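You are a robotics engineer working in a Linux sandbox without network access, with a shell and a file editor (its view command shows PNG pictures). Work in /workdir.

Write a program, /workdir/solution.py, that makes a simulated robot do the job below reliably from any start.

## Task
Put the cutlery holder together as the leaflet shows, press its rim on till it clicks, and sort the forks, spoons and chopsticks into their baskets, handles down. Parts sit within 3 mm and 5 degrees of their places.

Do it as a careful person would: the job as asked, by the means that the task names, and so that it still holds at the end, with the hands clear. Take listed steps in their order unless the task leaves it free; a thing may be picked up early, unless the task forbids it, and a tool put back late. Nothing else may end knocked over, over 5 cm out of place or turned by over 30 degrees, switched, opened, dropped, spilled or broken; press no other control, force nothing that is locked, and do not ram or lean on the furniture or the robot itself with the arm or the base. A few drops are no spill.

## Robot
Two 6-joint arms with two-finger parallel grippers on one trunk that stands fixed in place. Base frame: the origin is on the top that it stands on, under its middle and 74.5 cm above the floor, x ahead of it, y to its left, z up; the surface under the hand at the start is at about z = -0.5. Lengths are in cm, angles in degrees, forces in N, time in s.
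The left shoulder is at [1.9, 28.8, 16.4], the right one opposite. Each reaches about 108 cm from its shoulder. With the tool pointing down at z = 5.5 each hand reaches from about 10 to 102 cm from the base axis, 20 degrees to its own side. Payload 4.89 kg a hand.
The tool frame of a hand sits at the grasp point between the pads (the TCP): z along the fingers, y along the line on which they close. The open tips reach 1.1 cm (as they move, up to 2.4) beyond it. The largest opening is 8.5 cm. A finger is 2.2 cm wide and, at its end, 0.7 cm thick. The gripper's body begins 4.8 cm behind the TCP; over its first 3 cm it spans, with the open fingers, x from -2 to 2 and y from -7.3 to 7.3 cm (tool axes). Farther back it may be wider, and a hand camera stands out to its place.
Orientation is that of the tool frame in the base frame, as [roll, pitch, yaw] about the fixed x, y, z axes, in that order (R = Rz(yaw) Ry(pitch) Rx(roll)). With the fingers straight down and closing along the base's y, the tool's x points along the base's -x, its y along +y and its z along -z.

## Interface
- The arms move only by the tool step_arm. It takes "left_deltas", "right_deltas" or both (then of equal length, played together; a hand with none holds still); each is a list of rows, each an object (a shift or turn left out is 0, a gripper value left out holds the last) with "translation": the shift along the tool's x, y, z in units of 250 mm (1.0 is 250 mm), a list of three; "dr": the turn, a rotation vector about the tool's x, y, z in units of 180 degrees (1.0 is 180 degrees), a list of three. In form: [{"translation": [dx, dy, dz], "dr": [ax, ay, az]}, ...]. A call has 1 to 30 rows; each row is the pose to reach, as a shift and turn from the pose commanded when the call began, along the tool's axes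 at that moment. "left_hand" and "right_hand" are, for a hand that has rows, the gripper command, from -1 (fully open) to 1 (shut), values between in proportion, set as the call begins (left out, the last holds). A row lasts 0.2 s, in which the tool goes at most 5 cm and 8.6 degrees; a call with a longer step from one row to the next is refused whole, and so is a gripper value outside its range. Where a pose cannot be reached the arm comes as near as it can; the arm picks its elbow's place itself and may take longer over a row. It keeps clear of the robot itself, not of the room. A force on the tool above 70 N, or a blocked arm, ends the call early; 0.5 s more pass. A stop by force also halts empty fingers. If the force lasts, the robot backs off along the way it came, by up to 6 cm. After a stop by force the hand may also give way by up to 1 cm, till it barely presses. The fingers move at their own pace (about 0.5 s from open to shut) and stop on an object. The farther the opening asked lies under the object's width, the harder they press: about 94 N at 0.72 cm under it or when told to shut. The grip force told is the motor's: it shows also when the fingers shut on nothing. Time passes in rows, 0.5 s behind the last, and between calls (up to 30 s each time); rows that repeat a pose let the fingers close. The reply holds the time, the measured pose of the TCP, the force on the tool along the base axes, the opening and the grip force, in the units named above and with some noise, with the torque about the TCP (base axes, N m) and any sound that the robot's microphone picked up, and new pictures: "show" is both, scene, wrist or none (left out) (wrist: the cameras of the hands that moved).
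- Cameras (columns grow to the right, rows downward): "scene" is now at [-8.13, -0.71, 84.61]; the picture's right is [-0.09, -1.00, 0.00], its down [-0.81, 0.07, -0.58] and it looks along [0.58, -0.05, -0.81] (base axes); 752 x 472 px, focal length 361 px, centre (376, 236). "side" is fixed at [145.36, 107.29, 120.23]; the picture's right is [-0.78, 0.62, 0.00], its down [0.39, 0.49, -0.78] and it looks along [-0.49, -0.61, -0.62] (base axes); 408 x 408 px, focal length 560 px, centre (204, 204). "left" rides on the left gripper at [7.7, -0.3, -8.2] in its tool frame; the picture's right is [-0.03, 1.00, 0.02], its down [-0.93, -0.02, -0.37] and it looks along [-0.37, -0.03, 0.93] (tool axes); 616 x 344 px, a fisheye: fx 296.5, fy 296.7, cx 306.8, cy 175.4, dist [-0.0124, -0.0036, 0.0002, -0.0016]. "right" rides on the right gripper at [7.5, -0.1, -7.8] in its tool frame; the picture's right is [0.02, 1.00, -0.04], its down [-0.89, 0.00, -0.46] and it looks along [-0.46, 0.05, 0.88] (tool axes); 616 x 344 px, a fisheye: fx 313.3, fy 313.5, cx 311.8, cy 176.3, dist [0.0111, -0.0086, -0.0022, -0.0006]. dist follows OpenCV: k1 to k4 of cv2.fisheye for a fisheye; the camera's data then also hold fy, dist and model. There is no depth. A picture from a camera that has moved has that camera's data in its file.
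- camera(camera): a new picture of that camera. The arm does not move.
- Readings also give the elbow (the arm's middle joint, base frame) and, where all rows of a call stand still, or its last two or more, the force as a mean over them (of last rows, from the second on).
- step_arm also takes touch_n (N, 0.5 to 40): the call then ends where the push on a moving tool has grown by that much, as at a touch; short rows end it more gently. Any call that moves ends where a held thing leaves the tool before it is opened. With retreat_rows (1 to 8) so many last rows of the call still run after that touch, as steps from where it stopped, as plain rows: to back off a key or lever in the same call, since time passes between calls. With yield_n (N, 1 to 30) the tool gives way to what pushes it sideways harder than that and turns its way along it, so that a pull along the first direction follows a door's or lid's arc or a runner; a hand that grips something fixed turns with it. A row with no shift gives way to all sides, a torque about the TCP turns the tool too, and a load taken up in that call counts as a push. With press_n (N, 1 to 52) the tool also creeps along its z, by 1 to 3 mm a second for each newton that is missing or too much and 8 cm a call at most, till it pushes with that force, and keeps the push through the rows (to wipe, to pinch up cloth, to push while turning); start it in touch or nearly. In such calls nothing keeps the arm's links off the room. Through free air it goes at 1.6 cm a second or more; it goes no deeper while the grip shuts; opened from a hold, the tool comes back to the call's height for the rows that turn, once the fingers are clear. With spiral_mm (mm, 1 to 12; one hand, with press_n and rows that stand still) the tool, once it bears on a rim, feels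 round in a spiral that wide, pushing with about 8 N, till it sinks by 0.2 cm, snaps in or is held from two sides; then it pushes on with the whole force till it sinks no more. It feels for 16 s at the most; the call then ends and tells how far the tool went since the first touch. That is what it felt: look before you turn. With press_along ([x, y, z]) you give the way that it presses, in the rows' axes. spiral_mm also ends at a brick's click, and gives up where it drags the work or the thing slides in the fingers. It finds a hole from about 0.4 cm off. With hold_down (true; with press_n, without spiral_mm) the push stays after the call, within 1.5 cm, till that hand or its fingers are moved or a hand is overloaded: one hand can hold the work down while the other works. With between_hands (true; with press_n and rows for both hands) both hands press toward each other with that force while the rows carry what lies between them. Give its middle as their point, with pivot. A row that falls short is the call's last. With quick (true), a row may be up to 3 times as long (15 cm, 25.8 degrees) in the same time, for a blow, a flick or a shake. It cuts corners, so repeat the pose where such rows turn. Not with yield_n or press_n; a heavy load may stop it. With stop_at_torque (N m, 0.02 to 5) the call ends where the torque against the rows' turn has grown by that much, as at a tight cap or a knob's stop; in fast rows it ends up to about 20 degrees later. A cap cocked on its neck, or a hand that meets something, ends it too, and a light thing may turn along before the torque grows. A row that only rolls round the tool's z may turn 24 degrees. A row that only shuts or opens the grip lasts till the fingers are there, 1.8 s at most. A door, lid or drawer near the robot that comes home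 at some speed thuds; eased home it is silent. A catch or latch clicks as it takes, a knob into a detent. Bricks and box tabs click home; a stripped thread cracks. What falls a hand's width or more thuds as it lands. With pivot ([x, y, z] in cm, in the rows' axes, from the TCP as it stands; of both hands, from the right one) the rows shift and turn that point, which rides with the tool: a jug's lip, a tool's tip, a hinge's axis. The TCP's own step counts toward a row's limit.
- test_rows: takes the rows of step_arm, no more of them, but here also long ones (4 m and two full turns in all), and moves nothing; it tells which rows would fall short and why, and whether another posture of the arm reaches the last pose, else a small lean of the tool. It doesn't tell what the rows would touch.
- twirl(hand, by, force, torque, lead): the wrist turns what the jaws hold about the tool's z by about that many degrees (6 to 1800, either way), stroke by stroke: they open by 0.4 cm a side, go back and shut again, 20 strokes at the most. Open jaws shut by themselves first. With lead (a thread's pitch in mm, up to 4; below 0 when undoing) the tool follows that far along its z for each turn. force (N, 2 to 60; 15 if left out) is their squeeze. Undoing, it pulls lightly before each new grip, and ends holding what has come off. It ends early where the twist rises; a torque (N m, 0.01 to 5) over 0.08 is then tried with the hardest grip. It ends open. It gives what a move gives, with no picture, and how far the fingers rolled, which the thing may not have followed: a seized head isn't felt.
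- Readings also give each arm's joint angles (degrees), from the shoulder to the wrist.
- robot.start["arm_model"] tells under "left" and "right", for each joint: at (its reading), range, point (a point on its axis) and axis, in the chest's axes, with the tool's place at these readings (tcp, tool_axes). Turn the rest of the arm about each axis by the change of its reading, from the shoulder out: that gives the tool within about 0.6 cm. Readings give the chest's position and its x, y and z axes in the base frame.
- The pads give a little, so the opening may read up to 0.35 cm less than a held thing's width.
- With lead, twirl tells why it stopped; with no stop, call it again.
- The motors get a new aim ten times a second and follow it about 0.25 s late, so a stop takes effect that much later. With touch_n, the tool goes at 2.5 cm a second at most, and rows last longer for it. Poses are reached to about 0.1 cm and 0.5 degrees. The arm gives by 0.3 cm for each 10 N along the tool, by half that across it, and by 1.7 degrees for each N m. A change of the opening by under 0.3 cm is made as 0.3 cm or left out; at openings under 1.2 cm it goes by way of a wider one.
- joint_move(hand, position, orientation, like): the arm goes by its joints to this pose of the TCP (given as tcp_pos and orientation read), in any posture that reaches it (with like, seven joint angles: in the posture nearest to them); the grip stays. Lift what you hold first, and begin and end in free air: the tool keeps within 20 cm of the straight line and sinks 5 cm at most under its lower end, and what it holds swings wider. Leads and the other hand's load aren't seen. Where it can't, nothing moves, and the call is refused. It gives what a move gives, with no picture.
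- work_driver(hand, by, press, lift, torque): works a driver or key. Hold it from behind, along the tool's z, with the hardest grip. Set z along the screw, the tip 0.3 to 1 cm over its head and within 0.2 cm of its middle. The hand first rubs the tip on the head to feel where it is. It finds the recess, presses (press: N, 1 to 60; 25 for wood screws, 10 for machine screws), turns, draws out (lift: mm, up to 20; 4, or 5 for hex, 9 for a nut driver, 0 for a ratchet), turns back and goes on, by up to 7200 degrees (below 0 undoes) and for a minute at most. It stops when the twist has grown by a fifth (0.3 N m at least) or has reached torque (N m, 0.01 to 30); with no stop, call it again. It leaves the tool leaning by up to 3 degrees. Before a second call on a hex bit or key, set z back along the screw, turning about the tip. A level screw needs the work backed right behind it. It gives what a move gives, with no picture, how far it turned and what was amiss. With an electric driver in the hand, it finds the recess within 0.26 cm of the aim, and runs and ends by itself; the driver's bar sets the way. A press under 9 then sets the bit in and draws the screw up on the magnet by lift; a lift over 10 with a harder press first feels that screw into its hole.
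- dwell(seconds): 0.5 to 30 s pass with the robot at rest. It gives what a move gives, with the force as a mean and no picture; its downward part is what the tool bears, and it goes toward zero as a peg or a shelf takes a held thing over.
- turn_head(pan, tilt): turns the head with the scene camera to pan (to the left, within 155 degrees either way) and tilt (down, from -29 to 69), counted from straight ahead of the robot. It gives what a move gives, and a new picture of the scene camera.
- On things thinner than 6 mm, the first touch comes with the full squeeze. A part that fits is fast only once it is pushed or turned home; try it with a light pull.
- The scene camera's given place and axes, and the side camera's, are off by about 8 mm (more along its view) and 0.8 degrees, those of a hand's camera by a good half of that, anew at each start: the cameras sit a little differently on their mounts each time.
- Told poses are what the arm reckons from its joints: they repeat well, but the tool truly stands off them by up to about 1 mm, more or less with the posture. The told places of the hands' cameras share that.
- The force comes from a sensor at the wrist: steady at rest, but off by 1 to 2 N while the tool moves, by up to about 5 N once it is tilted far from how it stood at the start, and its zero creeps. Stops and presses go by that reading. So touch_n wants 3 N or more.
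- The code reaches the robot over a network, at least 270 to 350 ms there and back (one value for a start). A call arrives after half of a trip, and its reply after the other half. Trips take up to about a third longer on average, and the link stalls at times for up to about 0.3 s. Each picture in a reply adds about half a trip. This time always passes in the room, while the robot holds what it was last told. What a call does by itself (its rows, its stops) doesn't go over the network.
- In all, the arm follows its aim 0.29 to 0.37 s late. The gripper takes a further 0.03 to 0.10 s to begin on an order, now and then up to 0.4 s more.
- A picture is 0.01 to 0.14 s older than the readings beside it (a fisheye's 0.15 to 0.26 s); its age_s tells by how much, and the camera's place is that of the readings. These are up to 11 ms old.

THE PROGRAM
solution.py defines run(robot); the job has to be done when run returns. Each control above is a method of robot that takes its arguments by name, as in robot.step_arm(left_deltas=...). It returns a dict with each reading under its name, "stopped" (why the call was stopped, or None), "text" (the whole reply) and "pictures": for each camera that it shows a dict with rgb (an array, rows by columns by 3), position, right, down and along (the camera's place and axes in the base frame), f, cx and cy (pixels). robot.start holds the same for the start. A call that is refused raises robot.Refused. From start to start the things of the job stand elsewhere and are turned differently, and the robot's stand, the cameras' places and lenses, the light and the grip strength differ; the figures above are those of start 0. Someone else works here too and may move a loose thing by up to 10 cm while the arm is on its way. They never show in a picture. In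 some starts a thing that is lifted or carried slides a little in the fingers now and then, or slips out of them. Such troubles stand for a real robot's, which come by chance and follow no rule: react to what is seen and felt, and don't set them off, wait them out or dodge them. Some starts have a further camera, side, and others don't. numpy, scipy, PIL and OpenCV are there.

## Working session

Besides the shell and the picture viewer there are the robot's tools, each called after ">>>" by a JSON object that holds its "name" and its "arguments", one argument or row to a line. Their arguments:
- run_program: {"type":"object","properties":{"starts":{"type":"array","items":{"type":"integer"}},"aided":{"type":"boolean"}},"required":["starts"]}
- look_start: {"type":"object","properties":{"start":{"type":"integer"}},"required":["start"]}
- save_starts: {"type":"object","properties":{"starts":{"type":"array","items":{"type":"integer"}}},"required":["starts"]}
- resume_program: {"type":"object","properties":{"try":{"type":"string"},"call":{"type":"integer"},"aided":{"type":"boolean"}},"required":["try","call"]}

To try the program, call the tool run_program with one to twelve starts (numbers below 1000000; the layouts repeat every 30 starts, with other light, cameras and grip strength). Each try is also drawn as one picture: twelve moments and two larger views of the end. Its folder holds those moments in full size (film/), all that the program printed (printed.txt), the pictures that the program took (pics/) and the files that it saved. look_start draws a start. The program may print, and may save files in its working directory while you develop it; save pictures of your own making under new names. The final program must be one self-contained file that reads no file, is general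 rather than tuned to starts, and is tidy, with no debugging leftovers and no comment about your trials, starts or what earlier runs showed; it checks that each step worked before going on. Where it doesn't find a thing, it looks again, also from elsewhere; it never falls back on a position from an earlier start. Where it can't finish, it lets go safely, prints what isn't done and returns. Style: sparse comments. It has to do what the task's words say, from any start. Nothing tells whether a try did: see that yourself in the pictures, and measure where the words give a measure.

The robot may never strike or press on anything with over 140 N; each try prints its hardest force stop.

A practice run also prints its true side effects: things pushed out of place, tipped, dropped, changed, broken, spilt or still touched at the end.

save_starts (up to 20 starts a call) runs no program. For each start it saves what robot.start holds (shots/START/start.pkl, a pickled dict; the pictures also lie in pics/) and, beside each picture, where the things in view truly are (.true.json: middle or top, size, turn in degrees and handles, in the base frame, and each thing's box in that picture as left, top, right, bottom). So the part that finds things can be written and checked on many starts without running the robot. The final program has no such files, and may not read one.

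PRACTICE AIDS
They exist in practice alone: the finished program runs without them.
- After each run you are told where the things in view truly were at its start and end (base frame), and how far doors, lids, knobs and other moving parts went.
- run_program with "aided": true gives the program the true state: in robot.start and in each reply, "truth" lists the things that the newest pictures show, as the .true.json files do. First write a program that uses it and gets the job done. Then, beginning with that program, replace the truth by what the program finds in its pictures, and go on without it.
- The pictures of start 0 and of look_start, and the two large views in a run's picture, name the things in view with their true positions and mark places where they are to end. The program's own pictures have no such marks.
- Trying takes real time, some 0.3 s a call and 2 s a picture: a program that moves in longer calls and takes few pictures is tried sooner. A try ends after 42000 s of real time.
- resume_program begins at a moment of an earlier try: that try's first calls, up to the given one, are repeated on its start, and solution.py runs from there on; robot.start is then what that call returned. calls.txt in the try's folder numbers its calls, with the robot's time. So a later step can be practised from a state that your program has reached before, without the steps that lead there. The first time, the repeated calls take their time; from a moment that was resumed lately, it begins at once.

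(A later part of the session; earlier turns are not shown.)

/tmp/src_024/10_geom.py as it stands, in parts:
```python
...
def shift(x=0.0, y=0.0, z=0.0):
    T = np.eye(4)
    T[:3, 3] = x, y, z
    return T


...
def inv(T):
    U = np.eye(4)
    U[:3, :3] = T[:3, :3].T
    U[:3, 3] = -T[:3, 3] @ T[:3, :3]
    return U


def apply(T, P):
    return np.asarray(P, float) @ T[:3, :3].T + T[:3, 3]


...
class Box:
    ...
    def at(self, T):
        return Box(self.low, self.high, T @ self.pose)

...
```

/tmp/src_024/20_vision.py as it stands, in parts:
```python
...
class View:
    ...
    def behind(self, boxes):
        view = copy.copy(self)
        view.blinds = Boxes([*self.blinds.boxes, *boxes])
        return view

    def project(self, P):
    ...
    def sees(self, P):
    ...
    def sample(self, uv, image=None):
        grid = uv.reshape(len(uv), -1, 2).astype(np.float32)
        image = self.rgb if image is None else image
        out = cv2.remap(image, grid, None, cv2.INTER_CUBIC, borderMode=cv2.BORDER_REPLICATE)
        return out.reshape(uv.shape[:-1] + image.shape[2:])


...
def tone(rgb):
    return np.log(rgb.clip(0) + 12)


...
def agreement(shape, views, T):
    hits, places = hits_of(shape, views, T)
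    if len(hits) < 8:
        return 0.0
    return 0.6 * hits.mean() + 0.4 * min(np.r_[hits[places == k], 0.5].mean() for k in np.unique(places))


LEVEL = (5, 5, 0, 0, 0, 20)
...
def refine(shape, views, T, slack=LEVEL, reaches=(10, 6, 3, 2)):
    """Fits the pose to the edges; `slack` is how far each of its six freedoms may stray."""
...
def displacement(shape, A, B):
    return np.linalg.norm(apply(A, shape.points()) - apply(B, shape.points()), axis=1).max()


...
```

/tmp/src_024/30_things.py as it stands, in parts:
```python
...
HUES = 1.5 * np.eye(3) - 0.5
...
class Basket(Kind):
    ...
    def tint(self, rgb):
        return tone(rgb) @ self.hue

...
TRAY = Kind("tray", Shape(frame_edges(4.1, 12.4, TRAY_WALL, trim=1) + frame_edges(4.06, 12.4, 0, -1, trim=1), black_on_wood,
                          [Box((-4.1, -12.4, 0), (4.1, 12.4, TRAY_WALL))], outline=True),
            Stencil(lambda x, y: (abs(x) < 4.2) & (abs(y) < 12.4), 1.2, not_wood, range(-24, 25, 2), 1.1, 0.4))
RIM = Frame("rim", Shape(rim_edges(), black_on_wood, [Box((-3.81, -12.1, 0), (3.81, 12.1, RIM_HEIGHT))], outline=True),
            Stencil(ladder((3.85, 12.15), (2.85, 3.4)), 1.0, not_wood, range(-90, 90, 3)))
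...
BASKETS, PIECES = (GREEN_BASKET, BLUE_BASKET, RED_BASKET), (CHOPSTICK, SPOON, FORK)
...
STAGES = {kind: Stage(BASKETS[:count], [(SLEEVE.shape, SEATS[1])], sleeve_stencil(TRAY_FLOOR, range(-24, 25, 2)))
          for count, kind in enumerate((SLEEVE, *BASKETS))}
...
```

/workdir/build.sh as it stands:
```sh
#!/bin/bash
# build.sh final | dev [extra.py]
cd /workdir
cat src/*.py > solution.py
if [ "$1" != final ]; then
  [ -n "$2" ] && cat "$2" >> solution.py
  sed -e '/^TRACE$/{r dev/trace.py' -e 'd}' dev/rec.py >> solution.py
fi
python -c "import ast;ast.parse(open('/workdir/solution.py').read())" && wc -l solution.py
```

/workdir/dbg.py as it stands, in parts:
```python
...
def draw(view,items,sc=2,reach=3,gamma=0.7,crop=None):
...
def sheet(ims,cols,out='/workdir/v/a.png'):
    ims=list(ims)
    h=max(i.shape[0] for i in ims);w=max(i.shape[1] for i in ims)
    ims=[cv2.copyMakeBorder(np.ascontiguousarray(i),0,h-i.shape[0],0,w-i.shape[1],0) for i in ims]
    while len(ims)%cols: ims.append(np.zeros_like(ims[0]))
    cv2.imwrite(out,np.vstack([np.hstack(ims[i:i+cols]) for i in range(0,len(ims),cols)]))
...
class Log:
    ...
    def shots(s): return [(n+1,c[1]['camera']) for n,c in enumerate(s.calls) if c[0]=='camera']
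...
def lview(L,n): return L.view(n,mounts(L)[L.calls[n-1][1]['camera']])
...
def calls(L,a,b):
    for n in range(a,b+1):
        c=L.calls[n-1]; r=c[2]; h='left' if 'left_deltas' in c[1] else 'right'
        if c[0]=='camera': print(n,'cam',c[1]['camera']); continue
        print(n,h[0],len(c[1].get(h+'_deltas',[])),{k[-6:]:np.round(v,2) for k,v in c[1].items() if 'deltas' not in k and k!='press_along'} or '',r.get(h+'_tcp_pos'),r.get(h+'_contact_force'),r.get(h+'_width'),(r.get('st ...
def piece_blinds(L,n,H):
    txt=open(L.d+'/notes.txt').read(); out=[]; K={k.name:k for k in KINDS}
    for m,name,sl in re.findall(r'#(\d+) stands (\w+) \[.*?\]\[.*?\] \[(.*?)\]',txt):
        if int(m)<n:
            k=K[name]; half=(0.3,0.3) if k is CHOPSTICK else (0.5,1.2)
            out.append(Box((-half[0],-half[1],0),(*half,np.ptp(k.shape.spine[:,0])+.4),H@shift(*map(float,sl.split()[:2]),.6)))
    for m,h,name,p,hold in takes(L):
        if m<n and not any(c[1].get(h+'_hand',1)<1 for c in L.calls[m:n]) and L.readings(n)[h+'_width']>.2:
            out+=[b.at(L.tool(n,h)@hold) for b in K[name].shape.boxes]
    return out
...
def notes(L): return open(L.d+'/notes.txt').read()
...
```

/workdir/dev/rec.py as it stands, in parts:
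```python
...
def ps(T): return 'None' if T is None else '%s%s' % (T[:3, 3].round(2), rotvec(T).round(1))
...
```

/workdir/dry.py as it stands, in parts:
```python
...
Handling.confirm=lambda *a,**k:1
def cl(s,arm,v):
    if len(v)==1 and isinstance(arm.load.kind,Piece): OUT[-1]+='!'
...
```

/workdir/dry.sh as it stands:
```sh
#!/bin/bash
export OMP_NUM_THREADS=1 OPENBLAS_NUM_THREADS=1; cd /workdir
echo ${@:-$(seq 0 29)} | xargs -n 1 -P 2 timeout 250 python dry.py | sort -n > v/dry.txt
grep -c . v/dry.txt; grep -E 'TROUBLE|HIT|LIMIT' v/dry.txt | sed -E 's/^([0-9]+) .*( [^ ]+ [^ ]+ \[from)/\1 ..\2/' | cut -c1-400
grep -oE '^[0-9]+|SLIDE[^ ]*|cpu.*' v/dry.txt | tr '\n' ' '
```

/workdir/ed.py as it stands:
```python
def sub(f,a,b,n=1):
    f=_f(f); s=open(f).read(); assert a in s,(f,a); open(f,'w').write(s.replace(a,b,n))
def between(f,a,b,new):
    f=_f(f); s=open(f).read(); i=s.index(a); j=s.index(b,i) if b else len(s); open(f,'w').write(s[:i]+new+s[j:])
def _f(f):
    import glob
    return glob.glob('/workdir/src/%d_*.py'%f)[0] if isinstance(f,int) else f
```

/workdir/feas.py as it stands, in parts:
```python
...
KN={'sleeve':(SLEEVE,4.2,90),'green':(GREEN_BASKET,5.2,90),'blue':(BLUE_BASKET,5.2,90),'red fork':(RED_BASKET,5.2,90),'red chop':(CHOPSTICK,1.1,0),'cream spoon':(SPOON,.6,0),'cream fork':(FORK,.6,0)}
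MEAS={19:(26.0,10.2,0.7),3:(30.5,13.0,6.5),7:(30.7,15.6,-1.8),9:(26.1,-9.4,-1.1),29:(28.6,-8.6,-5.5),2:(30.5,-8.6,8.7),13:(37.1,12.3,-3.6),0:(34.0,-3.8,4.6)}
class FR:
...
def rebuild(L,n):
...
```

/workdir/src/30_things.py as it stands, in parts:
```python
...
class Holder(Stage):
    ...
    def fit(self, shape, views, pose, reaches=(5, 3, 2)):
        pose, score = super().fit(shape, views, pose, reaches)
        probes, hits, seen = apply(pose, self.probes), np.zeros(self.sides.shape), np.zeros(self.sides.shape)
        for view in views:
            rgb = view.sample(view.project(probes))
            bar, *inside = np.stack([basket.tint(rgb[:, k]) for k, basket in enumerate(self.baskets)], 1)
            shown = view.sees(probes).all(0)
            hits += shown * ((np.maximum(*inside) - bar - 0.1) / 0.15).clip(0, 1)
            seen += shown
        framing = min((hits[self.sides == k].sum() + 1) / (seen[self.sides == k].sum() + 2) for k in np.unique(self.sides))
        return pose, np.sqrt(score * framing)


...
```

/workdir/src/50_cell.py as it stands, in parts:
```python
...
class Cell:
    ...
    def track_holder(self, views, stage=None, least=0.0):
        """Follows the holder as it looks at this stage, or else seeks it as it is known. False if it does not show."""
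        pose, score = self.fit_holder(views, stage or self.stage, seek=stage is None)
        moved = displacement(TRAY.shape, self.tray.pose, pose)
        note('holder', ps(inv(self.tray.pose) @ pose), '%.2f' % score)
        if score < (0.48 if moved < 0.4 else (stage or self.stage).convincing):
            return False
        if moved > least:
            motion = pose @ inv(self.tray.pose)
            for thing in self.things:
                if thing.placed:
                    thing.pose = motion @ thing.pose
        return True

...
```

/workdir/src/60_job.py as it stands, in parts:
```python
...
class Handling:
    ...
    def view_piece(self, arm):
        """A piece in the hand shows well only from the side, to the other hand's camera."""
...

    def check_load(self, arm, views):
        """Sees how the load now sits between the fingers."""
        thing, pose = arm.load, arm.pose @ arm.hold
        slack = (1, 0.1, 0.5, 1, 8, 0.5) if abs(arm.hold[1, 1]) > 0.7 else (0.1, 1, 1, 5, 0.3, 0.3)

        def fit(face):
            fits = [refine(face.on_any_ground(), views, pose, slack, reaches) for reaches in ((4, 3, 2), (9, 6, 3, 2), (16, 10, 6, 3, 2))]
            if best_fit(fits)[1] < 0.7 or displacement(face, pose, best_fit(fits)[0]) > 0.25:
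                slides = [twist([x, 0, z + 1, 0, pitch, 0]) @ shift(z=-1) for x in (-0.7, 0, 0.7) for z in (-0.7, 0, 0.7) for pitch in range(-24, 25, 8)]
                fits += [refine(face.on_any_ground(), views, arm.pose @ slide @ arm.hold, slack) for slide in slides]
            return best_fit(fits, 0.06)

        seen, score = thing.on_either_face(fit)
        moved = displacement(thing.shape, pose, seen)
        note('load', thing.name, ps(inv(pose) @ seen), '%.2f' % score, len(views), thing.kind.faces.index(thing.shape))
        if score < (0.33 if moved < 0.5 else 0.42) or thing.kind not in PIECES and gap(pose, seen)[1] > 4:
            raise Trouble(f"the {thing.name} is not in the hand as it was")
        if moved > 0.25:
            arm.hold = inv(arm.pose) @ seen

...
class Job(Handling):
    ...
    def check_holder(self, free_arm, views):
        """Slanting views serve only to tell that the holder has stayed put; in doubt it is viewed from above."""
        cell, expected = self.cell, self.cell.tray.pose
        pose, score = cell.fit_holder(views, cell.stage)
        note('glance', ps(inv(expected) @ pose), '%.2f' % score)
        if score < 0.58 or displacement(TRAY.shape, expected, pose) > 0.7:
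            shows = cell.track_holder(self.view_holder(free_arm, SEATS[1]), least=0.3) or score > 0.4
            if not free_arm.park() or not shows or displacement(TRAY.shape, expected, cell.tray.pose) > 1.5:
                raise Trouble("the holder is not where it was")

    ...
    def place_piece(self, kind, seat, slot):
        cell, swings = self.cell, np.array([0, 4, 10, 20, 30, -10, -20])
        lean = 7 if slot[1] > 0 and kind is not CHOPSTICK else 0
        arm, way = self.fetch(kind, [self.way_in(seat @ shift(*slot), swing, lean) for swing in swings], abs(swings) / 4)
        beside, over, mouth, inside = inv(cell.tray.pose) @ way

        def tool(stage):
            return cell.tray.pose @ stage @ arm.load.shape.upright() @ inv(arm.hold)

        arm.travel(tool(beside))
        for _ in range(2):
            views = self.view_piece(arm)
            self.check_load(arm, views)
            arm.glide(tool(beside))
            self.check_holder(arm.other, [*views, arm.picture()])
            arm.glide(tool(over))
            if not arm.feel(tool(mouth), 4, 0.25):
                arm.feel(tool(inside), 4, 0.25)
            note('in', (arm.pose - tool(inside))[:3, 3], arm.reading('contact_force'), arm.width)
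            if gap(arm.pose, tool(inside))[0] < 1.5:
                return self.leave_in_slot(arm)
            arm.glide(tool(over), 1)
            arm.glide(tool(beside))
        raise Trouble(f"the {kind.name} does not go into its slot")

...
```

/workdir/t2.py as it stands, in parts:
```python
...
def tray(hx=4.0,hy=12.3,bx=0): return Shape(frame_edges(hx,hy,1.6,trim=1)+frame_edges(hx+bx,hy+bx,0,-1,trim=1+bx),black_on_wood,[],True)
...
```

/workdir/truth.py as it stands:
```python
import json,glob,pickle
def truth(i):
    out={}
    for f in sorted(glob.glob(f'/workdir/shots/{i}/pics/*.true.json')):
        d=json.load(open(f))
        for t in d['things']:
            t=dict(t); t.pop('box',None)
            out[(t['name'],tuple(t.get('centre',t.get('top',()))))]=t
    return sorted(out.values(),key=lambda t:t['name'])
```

```bash
cd /workdir && cut -c1-170 runs/027_start173/notes.txt | grep -v -E 'holder|filled|MOUNT' | head -40; cat > /tmp/a.py <<'E'
from dbg import *
L=Log('027_start173')
for n in list(map(int,re.findall(r'#(\d+) shut',notes(L))))[:2]: calls(L,n-4,n+2); print()
E
./py /tmp/a.py | grep -v econds
```

```text
#1 PLAN spoon left tilt -58 open 2.5 cost 68.1
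#4  confirm (spoon[58.97  5.27  0.1 ][ 0.9 -0.8 98.6],(View)) -> True
#7  confirm (spoon[58.98  5.26  0.11][ 1.  -0.9 98.6],(View,View)) -> True
#12 TEXT stopped in row 5 (left hand): touch
#13 shut left 0.0
#15 RETRY the fingers missed the spoon
#32 STOCK fo(58,48,-0.2) sp(62,5,0.0) fo(66,-21,-0.3) fo(64,-35,-0.3) fo(60,30,-0.0)
#32 PLAN spoon left tilt 35 open 2.6 cost 6.2
#35  confirm (spoon[62.14  5.35  0.1 ][ 0.3 -0.4 73.9],(View)) -> True
#38  confirm (spoon[62.16  5.36  0.07][-0.1  0.1 73.5],(View,View)) -> True
#42 shut left 0.96
#43 take (left,spoon[62.16  5.36  0.07][-0.1  0.1 73.5],Grasp) ->
#49 load spoon [ 0.04  0.11 -0.22][ 0.1 -0.3 -0. ] 0.46 2 0
#51 glance [-0.05 -0.06  0.  ][0. 0. 0.] 0.65
#56 in [ 0.07 -0.02  0.01] [-0.1 -0.4  0.2] 0.96
#63 stands spoon [51.65  5.03  0.12][0.  0.  5.2] [1.45 1.8 ]
10 l 11 {'ouch_n': np.int64(5)} [60.33, 0.02, 2.38] [0.4, 1.9, 1.3] 2.52  
12 l 7 {'ouch_n': np.int64(3)} [60.35, 0.03, 2.38] [-0.3, 1.3, 1.1] 2.52 row 5  
13 l 3 {'t_hand': np.float64(1.0)} [60.44, 0.07, 2.65] [-0.6, 2.5, 7.1] 0.0  
14 l 3 {'t_hand': np.float64(0.41)} [60.44, 0.07, 2.68] [0.0, 1.9, 0.0] 2.49  
15 l 5  [60.33, -0.01, 9.36] [0.2, 2.3, 0.2] 2.49  

38 cam left
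39 l 4  [62.58, 6.95, 6.32] [0.5, 1.5, -0.5] 2.64  
41 l 11 {'ouch_n': np.int64(5)} [62.61, 6.93, 2.85] [0.1, 0.7, -0.1] 2.64  
42 l 3 {'t_hand': np.float64(1.0)} [62.61, 6.93, 2.86] [-0.1, 0.6, 0.3] 0.96  
43 l 4  [62.58, 6.96, 6.85] [-0.1, 0.8, -0.7] 0.96  
44 l 20  [62.84, 8.98, 21.86] [-0.6, -0.7, -0.3] 0.96  
```

```bash
cd /workdir && for r in 024_start169 024_start170 024_start178 023_start159; do echo == $r; grep -v -E 'holder|filled|TEXT|sits' runs/$r/notes.txt | grep -B3 -A4 'RETRY the fingers missed' | cut -c1-150 | grep -v STOCK; done
```

```text
== 024_start169
#190  confirm (rim[31.24 10.79  0.51][0. 0. 1.],(View)) -> True
#193  confirm (rim[31.22 10.77  0.51][0. 0. 1.],(View,View)) -> True
#197 shut left 0.0
#199 RETRY the fingers missed the rim
#218 PLAN rim left tilt 0 open 3.0 cost 0.8
#221  confirm (rim[32.47  5.95  0.51][0.  0.  0.8],(View)) -> True
#224  confirm (rim[32.48  5.92  0.51][0.  0.  0.8],(View,View)) -> True
== 024_start170
#161  confirm (rim[33.08  2.34  0.14][ 0.   0.  -1.1],(View)) -> True
#164  confirm (rim[33.08  2.34  0.14][ 0.   0.  -1.1],(View,View)) -> True
#168 shut left 0.0
#170 RETRY the fingers missed the rim
#189 PLAN rim right tilt 0 open 3.0 cost 0.8
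#191  confirm (rim[33.73 -0.68  0.14][ 0.   0.  -0.5],(View)) -> True
#194  confirm (rim[33.71 -0.66  0.14][ 0.   0.  -0.5],(View,View)) -> True
== 024_start178
#456  confirm (fork[60.77 39.34  0.54][   0.6    0.  -176.3],(View)) -> True
#459  confirm (fork[60.76 39.37  0.58][   0.1    0.  -176.4],(View,View)) -> True
#463 shut left 0.0
#465 RETRY the fingers missed the fork
#483 PLAN fork left tilt 25 open 2.6 cost 11.1
#486  confirm (fork[58.06 34.9   0.51][   0.6    0.  -174.2],(View)) -> True
#489  confirm (fork[58.08 34.9   0.5 ][   0.3    0.  -174.3],(View,View)) -> True
== 023_start159
#385  confirm (spoon[ 49.73 -42.44  -0.06][   0.5    0.  -174.2],(View)) -> True
#388  confirm (spoon[ 49.73 -42.51  -0.19][   0.2    0.  -174.4],(View,View)) -> True
#392 shut right 0.0
#394 RETRY the fingers missed the spoon
#414 PLAN spoon right tilt 25 open 1.7 cost 7.9
#416  confirm (spoon[ 54.48 -42.84  -0.05][   0.6    0.1 -157.2],(View)) -> True
#419  confirm (spoon[ 54.5  -42.89  -0.16][   0.1    0.  -157.4],(View,View)) -> True
```

```bash
cd /workdir && grep -v -E 'sits|confirm' runs/024_start174/notes.txt | grep -B14 -A14 'RETRY the chopstick does not' | cut -c1-150; echo; grep -v -E 'sits|confirm' runs/024_start178/notes.txt | grep -B8 -A8 'RETRY it did' | cut -c1-150
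```

```text
#256 holder [0.06 0.02 0.  ][ 0.   0.  -0.1] 0.80
#256 filled 0.48
#256 stands chopstick [50.94 -0.03  0.4 ][0.  0.  0.1] [-1.45 -5.92]
#256 PLAN chopstick left tilt -55 open 2.6 cost 13.2
#266 shut left 0.52
#267 take (left,chopstick[49.82 31.73  0.46][-1.1  0.9 98.8],Grasp) ->
#274 load chopstick [-0.04 -0.06  0.08][ 0.1 -0.8  0.2] 0.61 2 0
#276 glance [0.03 0.02 0.  ][0.  0.  0.2] 0.78
#279 TEXT stopped in row 17 (left hand): touch
#279 in [ 0.09 -0.01  4.8 ] [-0.5 -1.9 -1.5] 0.52
#286 load chopstick [-0.04 -0.03  0.03][ 0.  -1.1  0.1] 0.62 2 0
#288 glance [0.05 0.01 0.  ][0.  0.  0.2] 0.79
#293 TEXT stopped in row 4 (left hand): touch
#293 in [0.04 0.01 4.69] [-0.4 -1.4 -2.3] 0.52
#295 RETRY the chopstick does not go into its slot
#305  set_down (left,([49.44 33.77  2.85][101.4 -87.1  54.1],[63.95  1.74  2.12][  64.4 -111.4   33.5],[62.94  2.01  2.12][ 94.3 -94.2  49. ],[61.93  
#309 holder [ 0.05 -0.06  0.  ][0.  0.  0.1] 0.82
#309 filled -0.12
#322 holder [ 0.05 -0.    0.  ][ 0.   0.  -0.1] 0.84
#322 STOCK sp(66,32,-0.1) fo(62,24,-0.1) sp(63,19,-0.1) fo(60,-40,0.0) fo(63,-31,-0.3) sp(64,-35,-0.3) sp(63,-23,-0.2) fo(60,42,-0.0) ch(46,31,-0.2) c
#322 PLAN chopstick left tilt -55 open 2.6 cost 14.7
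#332 shut left 0.52
#333 take (left,chopstick[49.67 31.66  0.44][-0.9  0.8 98.3],Grasp) ->
#340 load chopstick [-0.21 -0.06  0.14][ 0.2 -1.   0.2] 0.67 2 0
#342 glance [ 0.04 -0.04  0.  ][ 0.   0.  -0.1] 0.78
#347 in [-0.01 -0.07  0.05] [ 0.9 -0.4 -0.4] 0.52
#353 holder [ 0.04 -0.07  0.  ][ 0.   0.  -0.3] 0.84
#353 filled 0.74
#353 stands chopstick [50.94 -0.03  0.4 ][0.  0.  0.1] [ 1.45 -9.52]

#561 PLAN fork left tilt -55 open 2.6 cost 6.4
#572 shut left 0.88
#573 take (left,fork[62.8  11.77  0.52][-0.4  0.  94.3],Grasp) ->
#581 load fork [ 0.04  0.02 -0.05][ 1.  -0.6  0.3] 0.53 2 0
#583 glance [-0.04 -0.04  0.  ][ 0.   0.  -0.2] 0.69
#588 in [-0.   -0.06 -0.01] [ 0.1  1.3 -1.4] 0.88
#595 holder [-0.03 -0.96  0.  ][ 0.   0.  -0.1] 0.65
#595 filled 0.08
#595 RETRY it did not end in its place
#597 holder [-0.02  0.87  0.  ][0.  0.  0.1] 0.61
#597 filled 0.32
#597 stands fork [51.38  2.7   0.61][0.  0.  4.3] [1.45 5.92]
#597 PLAN fork right tilt 0 open 2.6 cost 6.4
#607 shut right 0.91
#608 take (right,fork[ 66.51 -37.49   0.49][-0.   0.1 14.5],Grasp) ->
#611 TEXT stopped in row 18 (right hand): touch
#613  set_down (right,([62.7  12.18  2.93][-132.   122.4    0. ])) -> None
```

```bash
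cd /workdir && cat > /tmp/a.py <<'E'
from replay import *
L=Log('024_start178'); c=rebuild(L,597); ims=[]; H=c.tray.pose
for n in (595,597):
    v=lview(L,n).behind(c.screens); vb=v.behind([b.at(t.pose) for t in c.things if t.kind in PIECES for b in t.shape.boxes])
    for dy in (0,-.96):
        p,s=c.stage.fit(c.stage.shape,[vb],H@shift(0,dy),(4,3,2)); a=agreement(c.stage.shape,[vb],p); print(n,ps(inv(H)@p),'%.2f agree %.2f framing %.2f'%(s,a,s*s/a))
        if n==595: ims.append(draw(vb,[(c.stage.shape,p)],3,crop=(980,700)))
sheet(ims,2)
E
./py /tmp/a.py; for r in runs/02[34]_start*; do grep -B1 -E '^#[0-9]+ filled' $r/notes.txt | grep holder | awk '{print $NF}' | sort -n | head -3 | tr '\n' ' '; echo -n '| '; done
```

```text
595 [0.01 0.01 0.  ] [ 0.  0. -0.] 0.51 agree 0.77 framing 0.33
595 [ 0.02 -0.87  0.  ] [ 0.   0.  -0.1] 0.65 agree 0.64 framing 0.67
597 [ 0.01 -0.    0.  ] [0. 0. 0.] 0.61 agree 0.75 framing 0.50
597 [ 0.01 -1.09  0.  ] [ 0.  0. -0.] 0.44 agree 0.59 framing 0.33
0.49 0.61 0.66 | 0.52 0.55 0.60 | 0.65 0.72 0.73 | 0.61 0.62 0.63 | | 0.68 0.71 0.74 | 0.62 0.63 0.72 | 0.58 0.59 0.63 | 0.58 0.58 0.59 | 0.55 0.64 0.65 | 0.61 0.61 0.67 | 0.60 0.64 0.64 | 0.55 0.59 0.63 | 0.64 0.67 0.69 | 0.50 0.61 0.66 | 0.59 0.63 0.64 | 0.73 0.77 0.78 | 0.61 0.67 0.72 | 0.64 0.65 0.69 | 0.48 0.64 0.66 | 0.54 0.62 0.65 | 0.55 0.60 0.61 | 0.62 0.66 0.72 | 0.66 0.71 0.73 | 
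```

View /workdir/v/a.png

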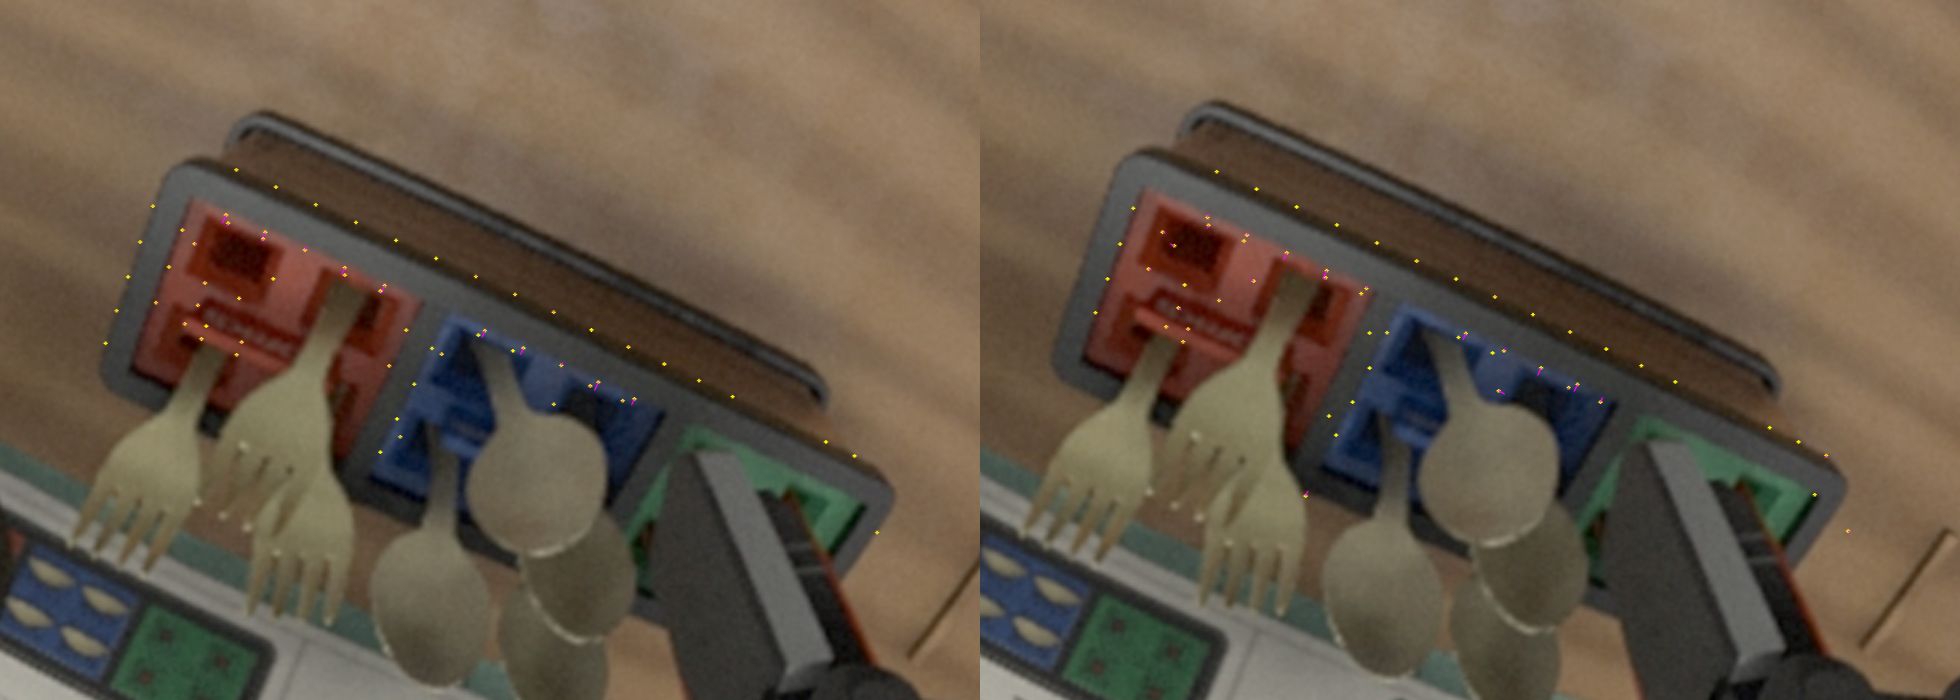

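```bash
cd /workdir && cat > /tmp/a.py <<'E'
from replay import *
out=[]
for d in sys.argv[2:]:
    L=Log(d); txt=notes(L); S=STAGES[RIM]; shots=[n for n,h in L.shots()]
    sets=[('home',[int(n)]) for n in re.findall(r'#(\d+) stands',txt)]+[('glance',[k for k in shots if k<=int(n)][-3:]) for n in re.findall(r'#(\d+) glance',txt)[1::2]]
    if '178' in d: sets.append(('home',[595]))
    for kind,ns in sets:
        c=rebuild(L,ns[-1]+2*(ns==[595])); H=c.tray.pose if 'stands' in txt[:txt.index('#%d '%ns[-1])+400] else None
        if H is None: continue
        bl=[b.at(t.pose) for t in c.things if t.kind in PIECES for b in t.shape.boxes] if kind=='home' else piece_blinds(L,ns[-1],H)
        V=[lview(L,n).behind(c.screens+bl) for n in ns]; rows=[]
        for dx,dy in ((0,0),(.9,0),(-.9,0),(0,.9),(0,-.9)):
            p,a=refine(S.shape,V,H@shift(dx,dy),LEVEL,(4,3,2) if dx==dy else (6,4,3,2)); pr=apply(p,S.probes); R=[]
            for v in V:
                rgb=v.sample(v.project(pr)); t=np.stack([b.tint(rgb[:,k]) for k,b in enumerate(BASKETS)],1); sh=v.sees(pr).all(0)
                R.append(np.c_[t[0][sh],np.maximum(t[1],t[2])[sh],S.sides[sh],(tone(rgb[0])@HUES).max(-1)[sh]])
            rows.append((displacement(TRAY.shape,H,p),a,np.vstack(R)))
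        out.append((d[-3:],kind,ns[-1],rows))
pickle.dump(out,open(sys.argv[1],'wb'))
E
./py /tmp/a.py /tmp/f1.pkl runs/023_start* & ./py /tmp/a.py /tmp/f2.pkl runs/024_start*; wait; cat > /tmp/b.py <<'E'
import pickle,numpy as np
D=pickle.load(open('/tmp/f1.pkl','rb'))+pickle.load(open('/tmp/f2.pkl','rb'))
def mk(bar,a,b,off=.1):
    def f(ag,R):
        h=((R[:,1]-bar(R)-off)/.15).clip(0,1)
        return np.sqrt(ag*min((h[R[:,2]==k].sum()+a)/((R[:,2]==k).sum()+b) for k in (-2,-1,1,2)))
    return f
for name,f in (('now',mk(lambda R:R[:,0],1,2)),('abs',mk(lambda R:abs(R[:,0]),1,2)),('abs 2/3',mk(lambda R:abs(R[:,0]),2,3)),('abs 1.6/2',mk(lambda R:abs(R[:,0]),1.6,2)),('abs 2.4/3',mk(lambda R:abs(R[:,0]),2.4,3)),('max 2/3',mk(lambda R:R[:,3],2,3)),('max 2/3 .05',mk(lambda R:R[:,3],2,3,.05)),('1.5max 2/3 0',mk(lambda R:1.5*R[:,3],2,3,0))):
  for kind in ('home','glance'):
    T=np.array([(f(*r[0][1:]),max([f(*x[1:]) for x in r[1:] if x[0]>.6]+[0])) for d,k,n,r in D if k==kind])
    print('%-12s %-6s'%(name,kind),len(T),'true',np.percentile(T[:,0],[0,2,10,50]).round(2),'alias',np.percentile(T[:,1],[50,90,98,100]).round(2),'margin',np.percentile(T[:,0]-T[:,1],[0,2,10]).round(2))
E
./py /tmp/b.py
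```

```text
now          home   271 true [0.48 0.54 0.62 0.77] alias [0.47 0.52 0.55 0.64] margin [0.02 0.06 0.16]
now          glance 137 true [0.45 0.54 0.6  0.74] alias [0.47 0.55 0.57 0.65] margin [-0.03  0.04  0.11]
abs          home   271 true [0.48 0.51 0.61 0.76] alias [0.27 0.38 0.45 0.59] margin [0.11 0.18 0.26]
abs          glance 137 true [0.44 0.52 0.58 0.73] alias [0.36 0.45 0.52 0.65] margin [0.07 0.12 0.21]
abs 2/3      home   271 true [0.53 0.58 0.64 0.77] alias [0.34 0.44 0.49 0.59] margin [0.12 0.17 0.23]
abs 2/3      glance 137 true [0.46 0.55 0.64 0.74] alias [0.39 0.5  0.56 0.65] margin [0.11 0.11 0.2 ]
abs 1.6/2    home   271 true [0.54 0.6  0.66 0.8 ] alias [0.33 0.43 0.49 0.6 ] margin [0.14 0.19 0.26]
abs 1.6/2    glance 137 true [0.46 0.55 0.65 0.76] alias [0.39 0.5  0.57 0.65] margin [0.08 0.12 0.22]
abs 2.4/3    home   271 true [0.57 0.61 0.67 0.79] alias [0.37 0.47 0.52 0.6 ] margin [0.13 0.17 0.24]
abs 2.4/3    glance 137 true [0.48 0.56 0.65 0.76] alias [0.41 0.51 0.58 0.65] margin [0.09 0.12 0.2 ]
max 2/3      home   271 true [0.5  0.54 0.62 0.76] alias [0.34 0.43 0.47 0.51] margin [0.04 0.16 0.23]
max 2/3      glance 137 true [0.47 0.53 0.63 0.74] alias [0.36 0.46 0.53 0.65] margin [0.09 0.13 0.21]
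max 2/3 .05  home   271 true [0.5  0.55 0.64 0.77] alias [0.34 0.45 0.49 0.57] margin [0.03 0.16 0.23]
max 2/3 .05  glance 137 true [0.48 0.53 0.64 0.74] alias [0.39 0.49 0.54 0.66] margin [0.06 0.12 0.19]
1.5max 2/3 0 home   271 true [0.5  0.55 0.63 0.77] alias [0.32 0.41 0.44 0.48] margin [0.16 0.21 0.28]
1.5max 2/3 0 glance 137 true [0.47 0.54 0.63 0.74] alias [0.3  0.41 0.47 0.62] margin [0.12 0.17 0.25]
```

```bash
cd /workdir && cat > /tmp/e.py <<'E'
from ed import *
sub(30,"(np.maximum(*inside) - bar - 0.1)","(np.maximum(*inside) - abs(bar) - 0.1)")
sub(30,".sum() + 1) / (seen[self.sides == k].sum() + 2)",".sum() + 2.4) / (seen[self.sides == k].sum() + 3)")
sub(60,'''    def check_load(self, arm, views):
        """Sees how the load now sits between the fingers."""''','''    def check_load(self, arm, views, least=0.25):
        """Sees how the load now sits between the fingers; a shift under `least` is put down to the cameras."""''')
sub(60,"        if moved > 0.25:\n            arm.hold","        if moved > least:\n            arm.hold")
sub(60,"""        for _ in range(2):
            views = self.view_piece(arm)
            self.check_load(arm, views)""","""        for least in (0.25, 0.0):
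            views = self.view_piece(arm)
            self.check_load(arm, views, least)""")
sub(60,"if score < 0.58 or displacement(TRAY","if score < 0.6 or displacement(TRAY")
E
./py /tmp/e.py; ./dry.sh 0 9 20 26 | cut -c1-300; ./build.sh dev; rm -rf /tmp/src_028; cp -r src /tmp/src_028; cat nt.sh ev.sh
```

```text
0
1996 solution.py
#!/bin/bash
# nt.sh run [from-pattern]
sed -n "/${2:-STOCK}/,\$p" /workdir/runs/$1/notes.txt | grep -v '^    ' | sed -e 's/  */ /g' -e 's/\[ /[/g' -e 's/stopped in row [0-9]* //' -e 's/ -> None//' -e 's/; the commanded pose is now the measured one//' | grep -v "TEXT hardest" | sed -e "s, / hardest press.*so far: [0-9]*,," | cut -c1-200
#!/bin/bash
# ev.sh run [before]: what led to each retry
./nt.sh $1 | grep -v "touch$\|STOCK\|File\|Traceback\|left the tool$" | grep -B${2:-3} "RETRY" | sed -e 's/(View\(,View\)*)//' -e 's/TROUBLE.*/T/' -e 's/,Grasp) ->//' -e 's/chopstick/ch/' | cut -c1-${3:-100}Traceback (most recent call last):
  File "/workdir/dry.py", line 72, in <module>
    try: Job(c).do()
         ~~~~~~~~~^^
  File "/workdir/src/60_job.py", line 494, in do
    self.attempt(*left[0][1:])
    ~~~~~~~~~~~~^^^^^^^^^^^^^^
  File "/workdir/dry.py", line 61, in att
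    try: step(),check() or OUT.append('TROUBLE-check')
         ~~~~^^
  File "/workdir/src/60_job.py", line 410, in place_piece
    self.check_load(arm, views, least)
    ~~~~~~~~~~~~~~~^^^^^^^^^^^^^^^^^^^
TypeError: cl() takes 3 positional arguments but 4 were given
Traceback (most recent call last):
  File "/workdir/dry.py", line 72, in <module>
    try: Job(c).do()
         ~~~~~~~~~^^
  File "/workdir/src/60_job.py", line 494, in do
    self.attempt(*left[0][1:])
    ~~~~~~~~~~~~^^^^^^^^^^^^^^
  File "/workdir/dry.py", line 61, in att
    try: step(),check() or OUT.append('TROUBLE-check')
         ~~~~^^
  File "/workdir/src/60_job.py", line 410, in place_piece
    self.check_load(arm, views, least)
    ~~~~~~~~~~~~~~~^^^^^^^^^^^^^^^^^^^
TypeError: cl() takes 3 positional arguments but 4 were given
Traceback (most recent call last):
  File "/workdir/dry.py", line 72, in <module>
    try: Job(c).do()
         ~~~~~~~~~^^
  File "/workdir/src/60_job.py", line 494, in do
    self.attempt(*left[0][1:])
    ~~~~~~~~~~~~^^^^^^^^^^^^^^
  File "/workdir/dry.py", line 61, in att
    try: step(),check() or OUT.append('TROUBLE-check')
         ~~~~^^
  File "/workdir/src/60_job.py", line 410, in place_piece
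    self.check_load(arm, views, least)
    ~~~~~~~~~~~~~~~^^^^^^^^^^^^^^^^^^^
TypeError: cl() takes 3 positional arguments but 4 were given
Traceback (most recent call last):
  File "/workdir/dry.py", line 72, in <module>
    try: Job(c).do()
         ~~~~~~~~~^^
  File "/workdir/src/60_job.py", line 494, in do
    self.attempt(*left[0][1:])
    ~~~~~~~~~~~~^^^^^^^^^^^^^^
  File "/workdir/dry.py", line 61, in att
    try: step(),check() or OUT.append('TROUBLE-check')
         ~~~~^^
  File "/workdir/src/60_job.py", line 410, in place_piece
    self.check_load(arm, views, least)
    ~~~~~~~~~~~~~~~^^^^^^^^^^^^^^^^^^^
TypeError: cl() takes 3 positional arguments but 4 were given
```

```bash
cd /workdir && sed -i 's/^def cl(s,arm,v):/def cl(s,arm,v,least=0):/' dry.py && sed -i 's/0:(34.0,-3.8,4.6)}/0:(34.0,-3.8,4.6),26:(34.5,-4.9,-0.9),20:(26.7,4.5,-1.8)}/' feas.py && ./dry.sh 0 9 20 26 | cut -c1-300; cat v/dry.txt | cut -c1-250
```

```text
4
0 cpu 13 9 SLIDE+11 SLIDE-11 cpu 23 20 SLIDE-6 SLIDE+11 SLIDE-5 cpu 29 26 SLIDE+6 SLIDE-6 cpu 34 
0 slR0 grL0 blR0 reR0 riR0 chR45 chR-55 chL-55 chL-55 spL25 spL-45 spR12>spL45 spR12>spL45 foL25 foL25 foR12>foL45 foR12>foL45 | 1120s cpu 13
9 slL0 grL0 blL0 reL20 riR0 chL45! chL45! chL0>chL-55! SLIDE+11 chR35 spR25 spR-25 spL45 spL0>spR35 foR45 foR-45 foR25 foL0>foR45 SLIDE-11 | 1158s cpu 23
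20 slR0 grR0 blL0 reR-20 riL0 chR25 chR25 chL25>chR35 chL25>chR35 spR25 spR-25 spR0>spR25 SLIDE-6 spL-45 foL25 foL25 foR12>foL45 SLIDE+11 foR-45! SLIDE-5 | 1234s cpu 29
26 slR0 grR0 blR0 reL0 riR0 chR-55 chL-55 chR25>chR-55 SLIDE+6 chR25 spR45 spR-55 spL-55 spL0>spL-55 foL45 foR0>foL-55 foL0>foL-55 foR0>foL-55 SLIDE-6 | 1246s cpu 34
```

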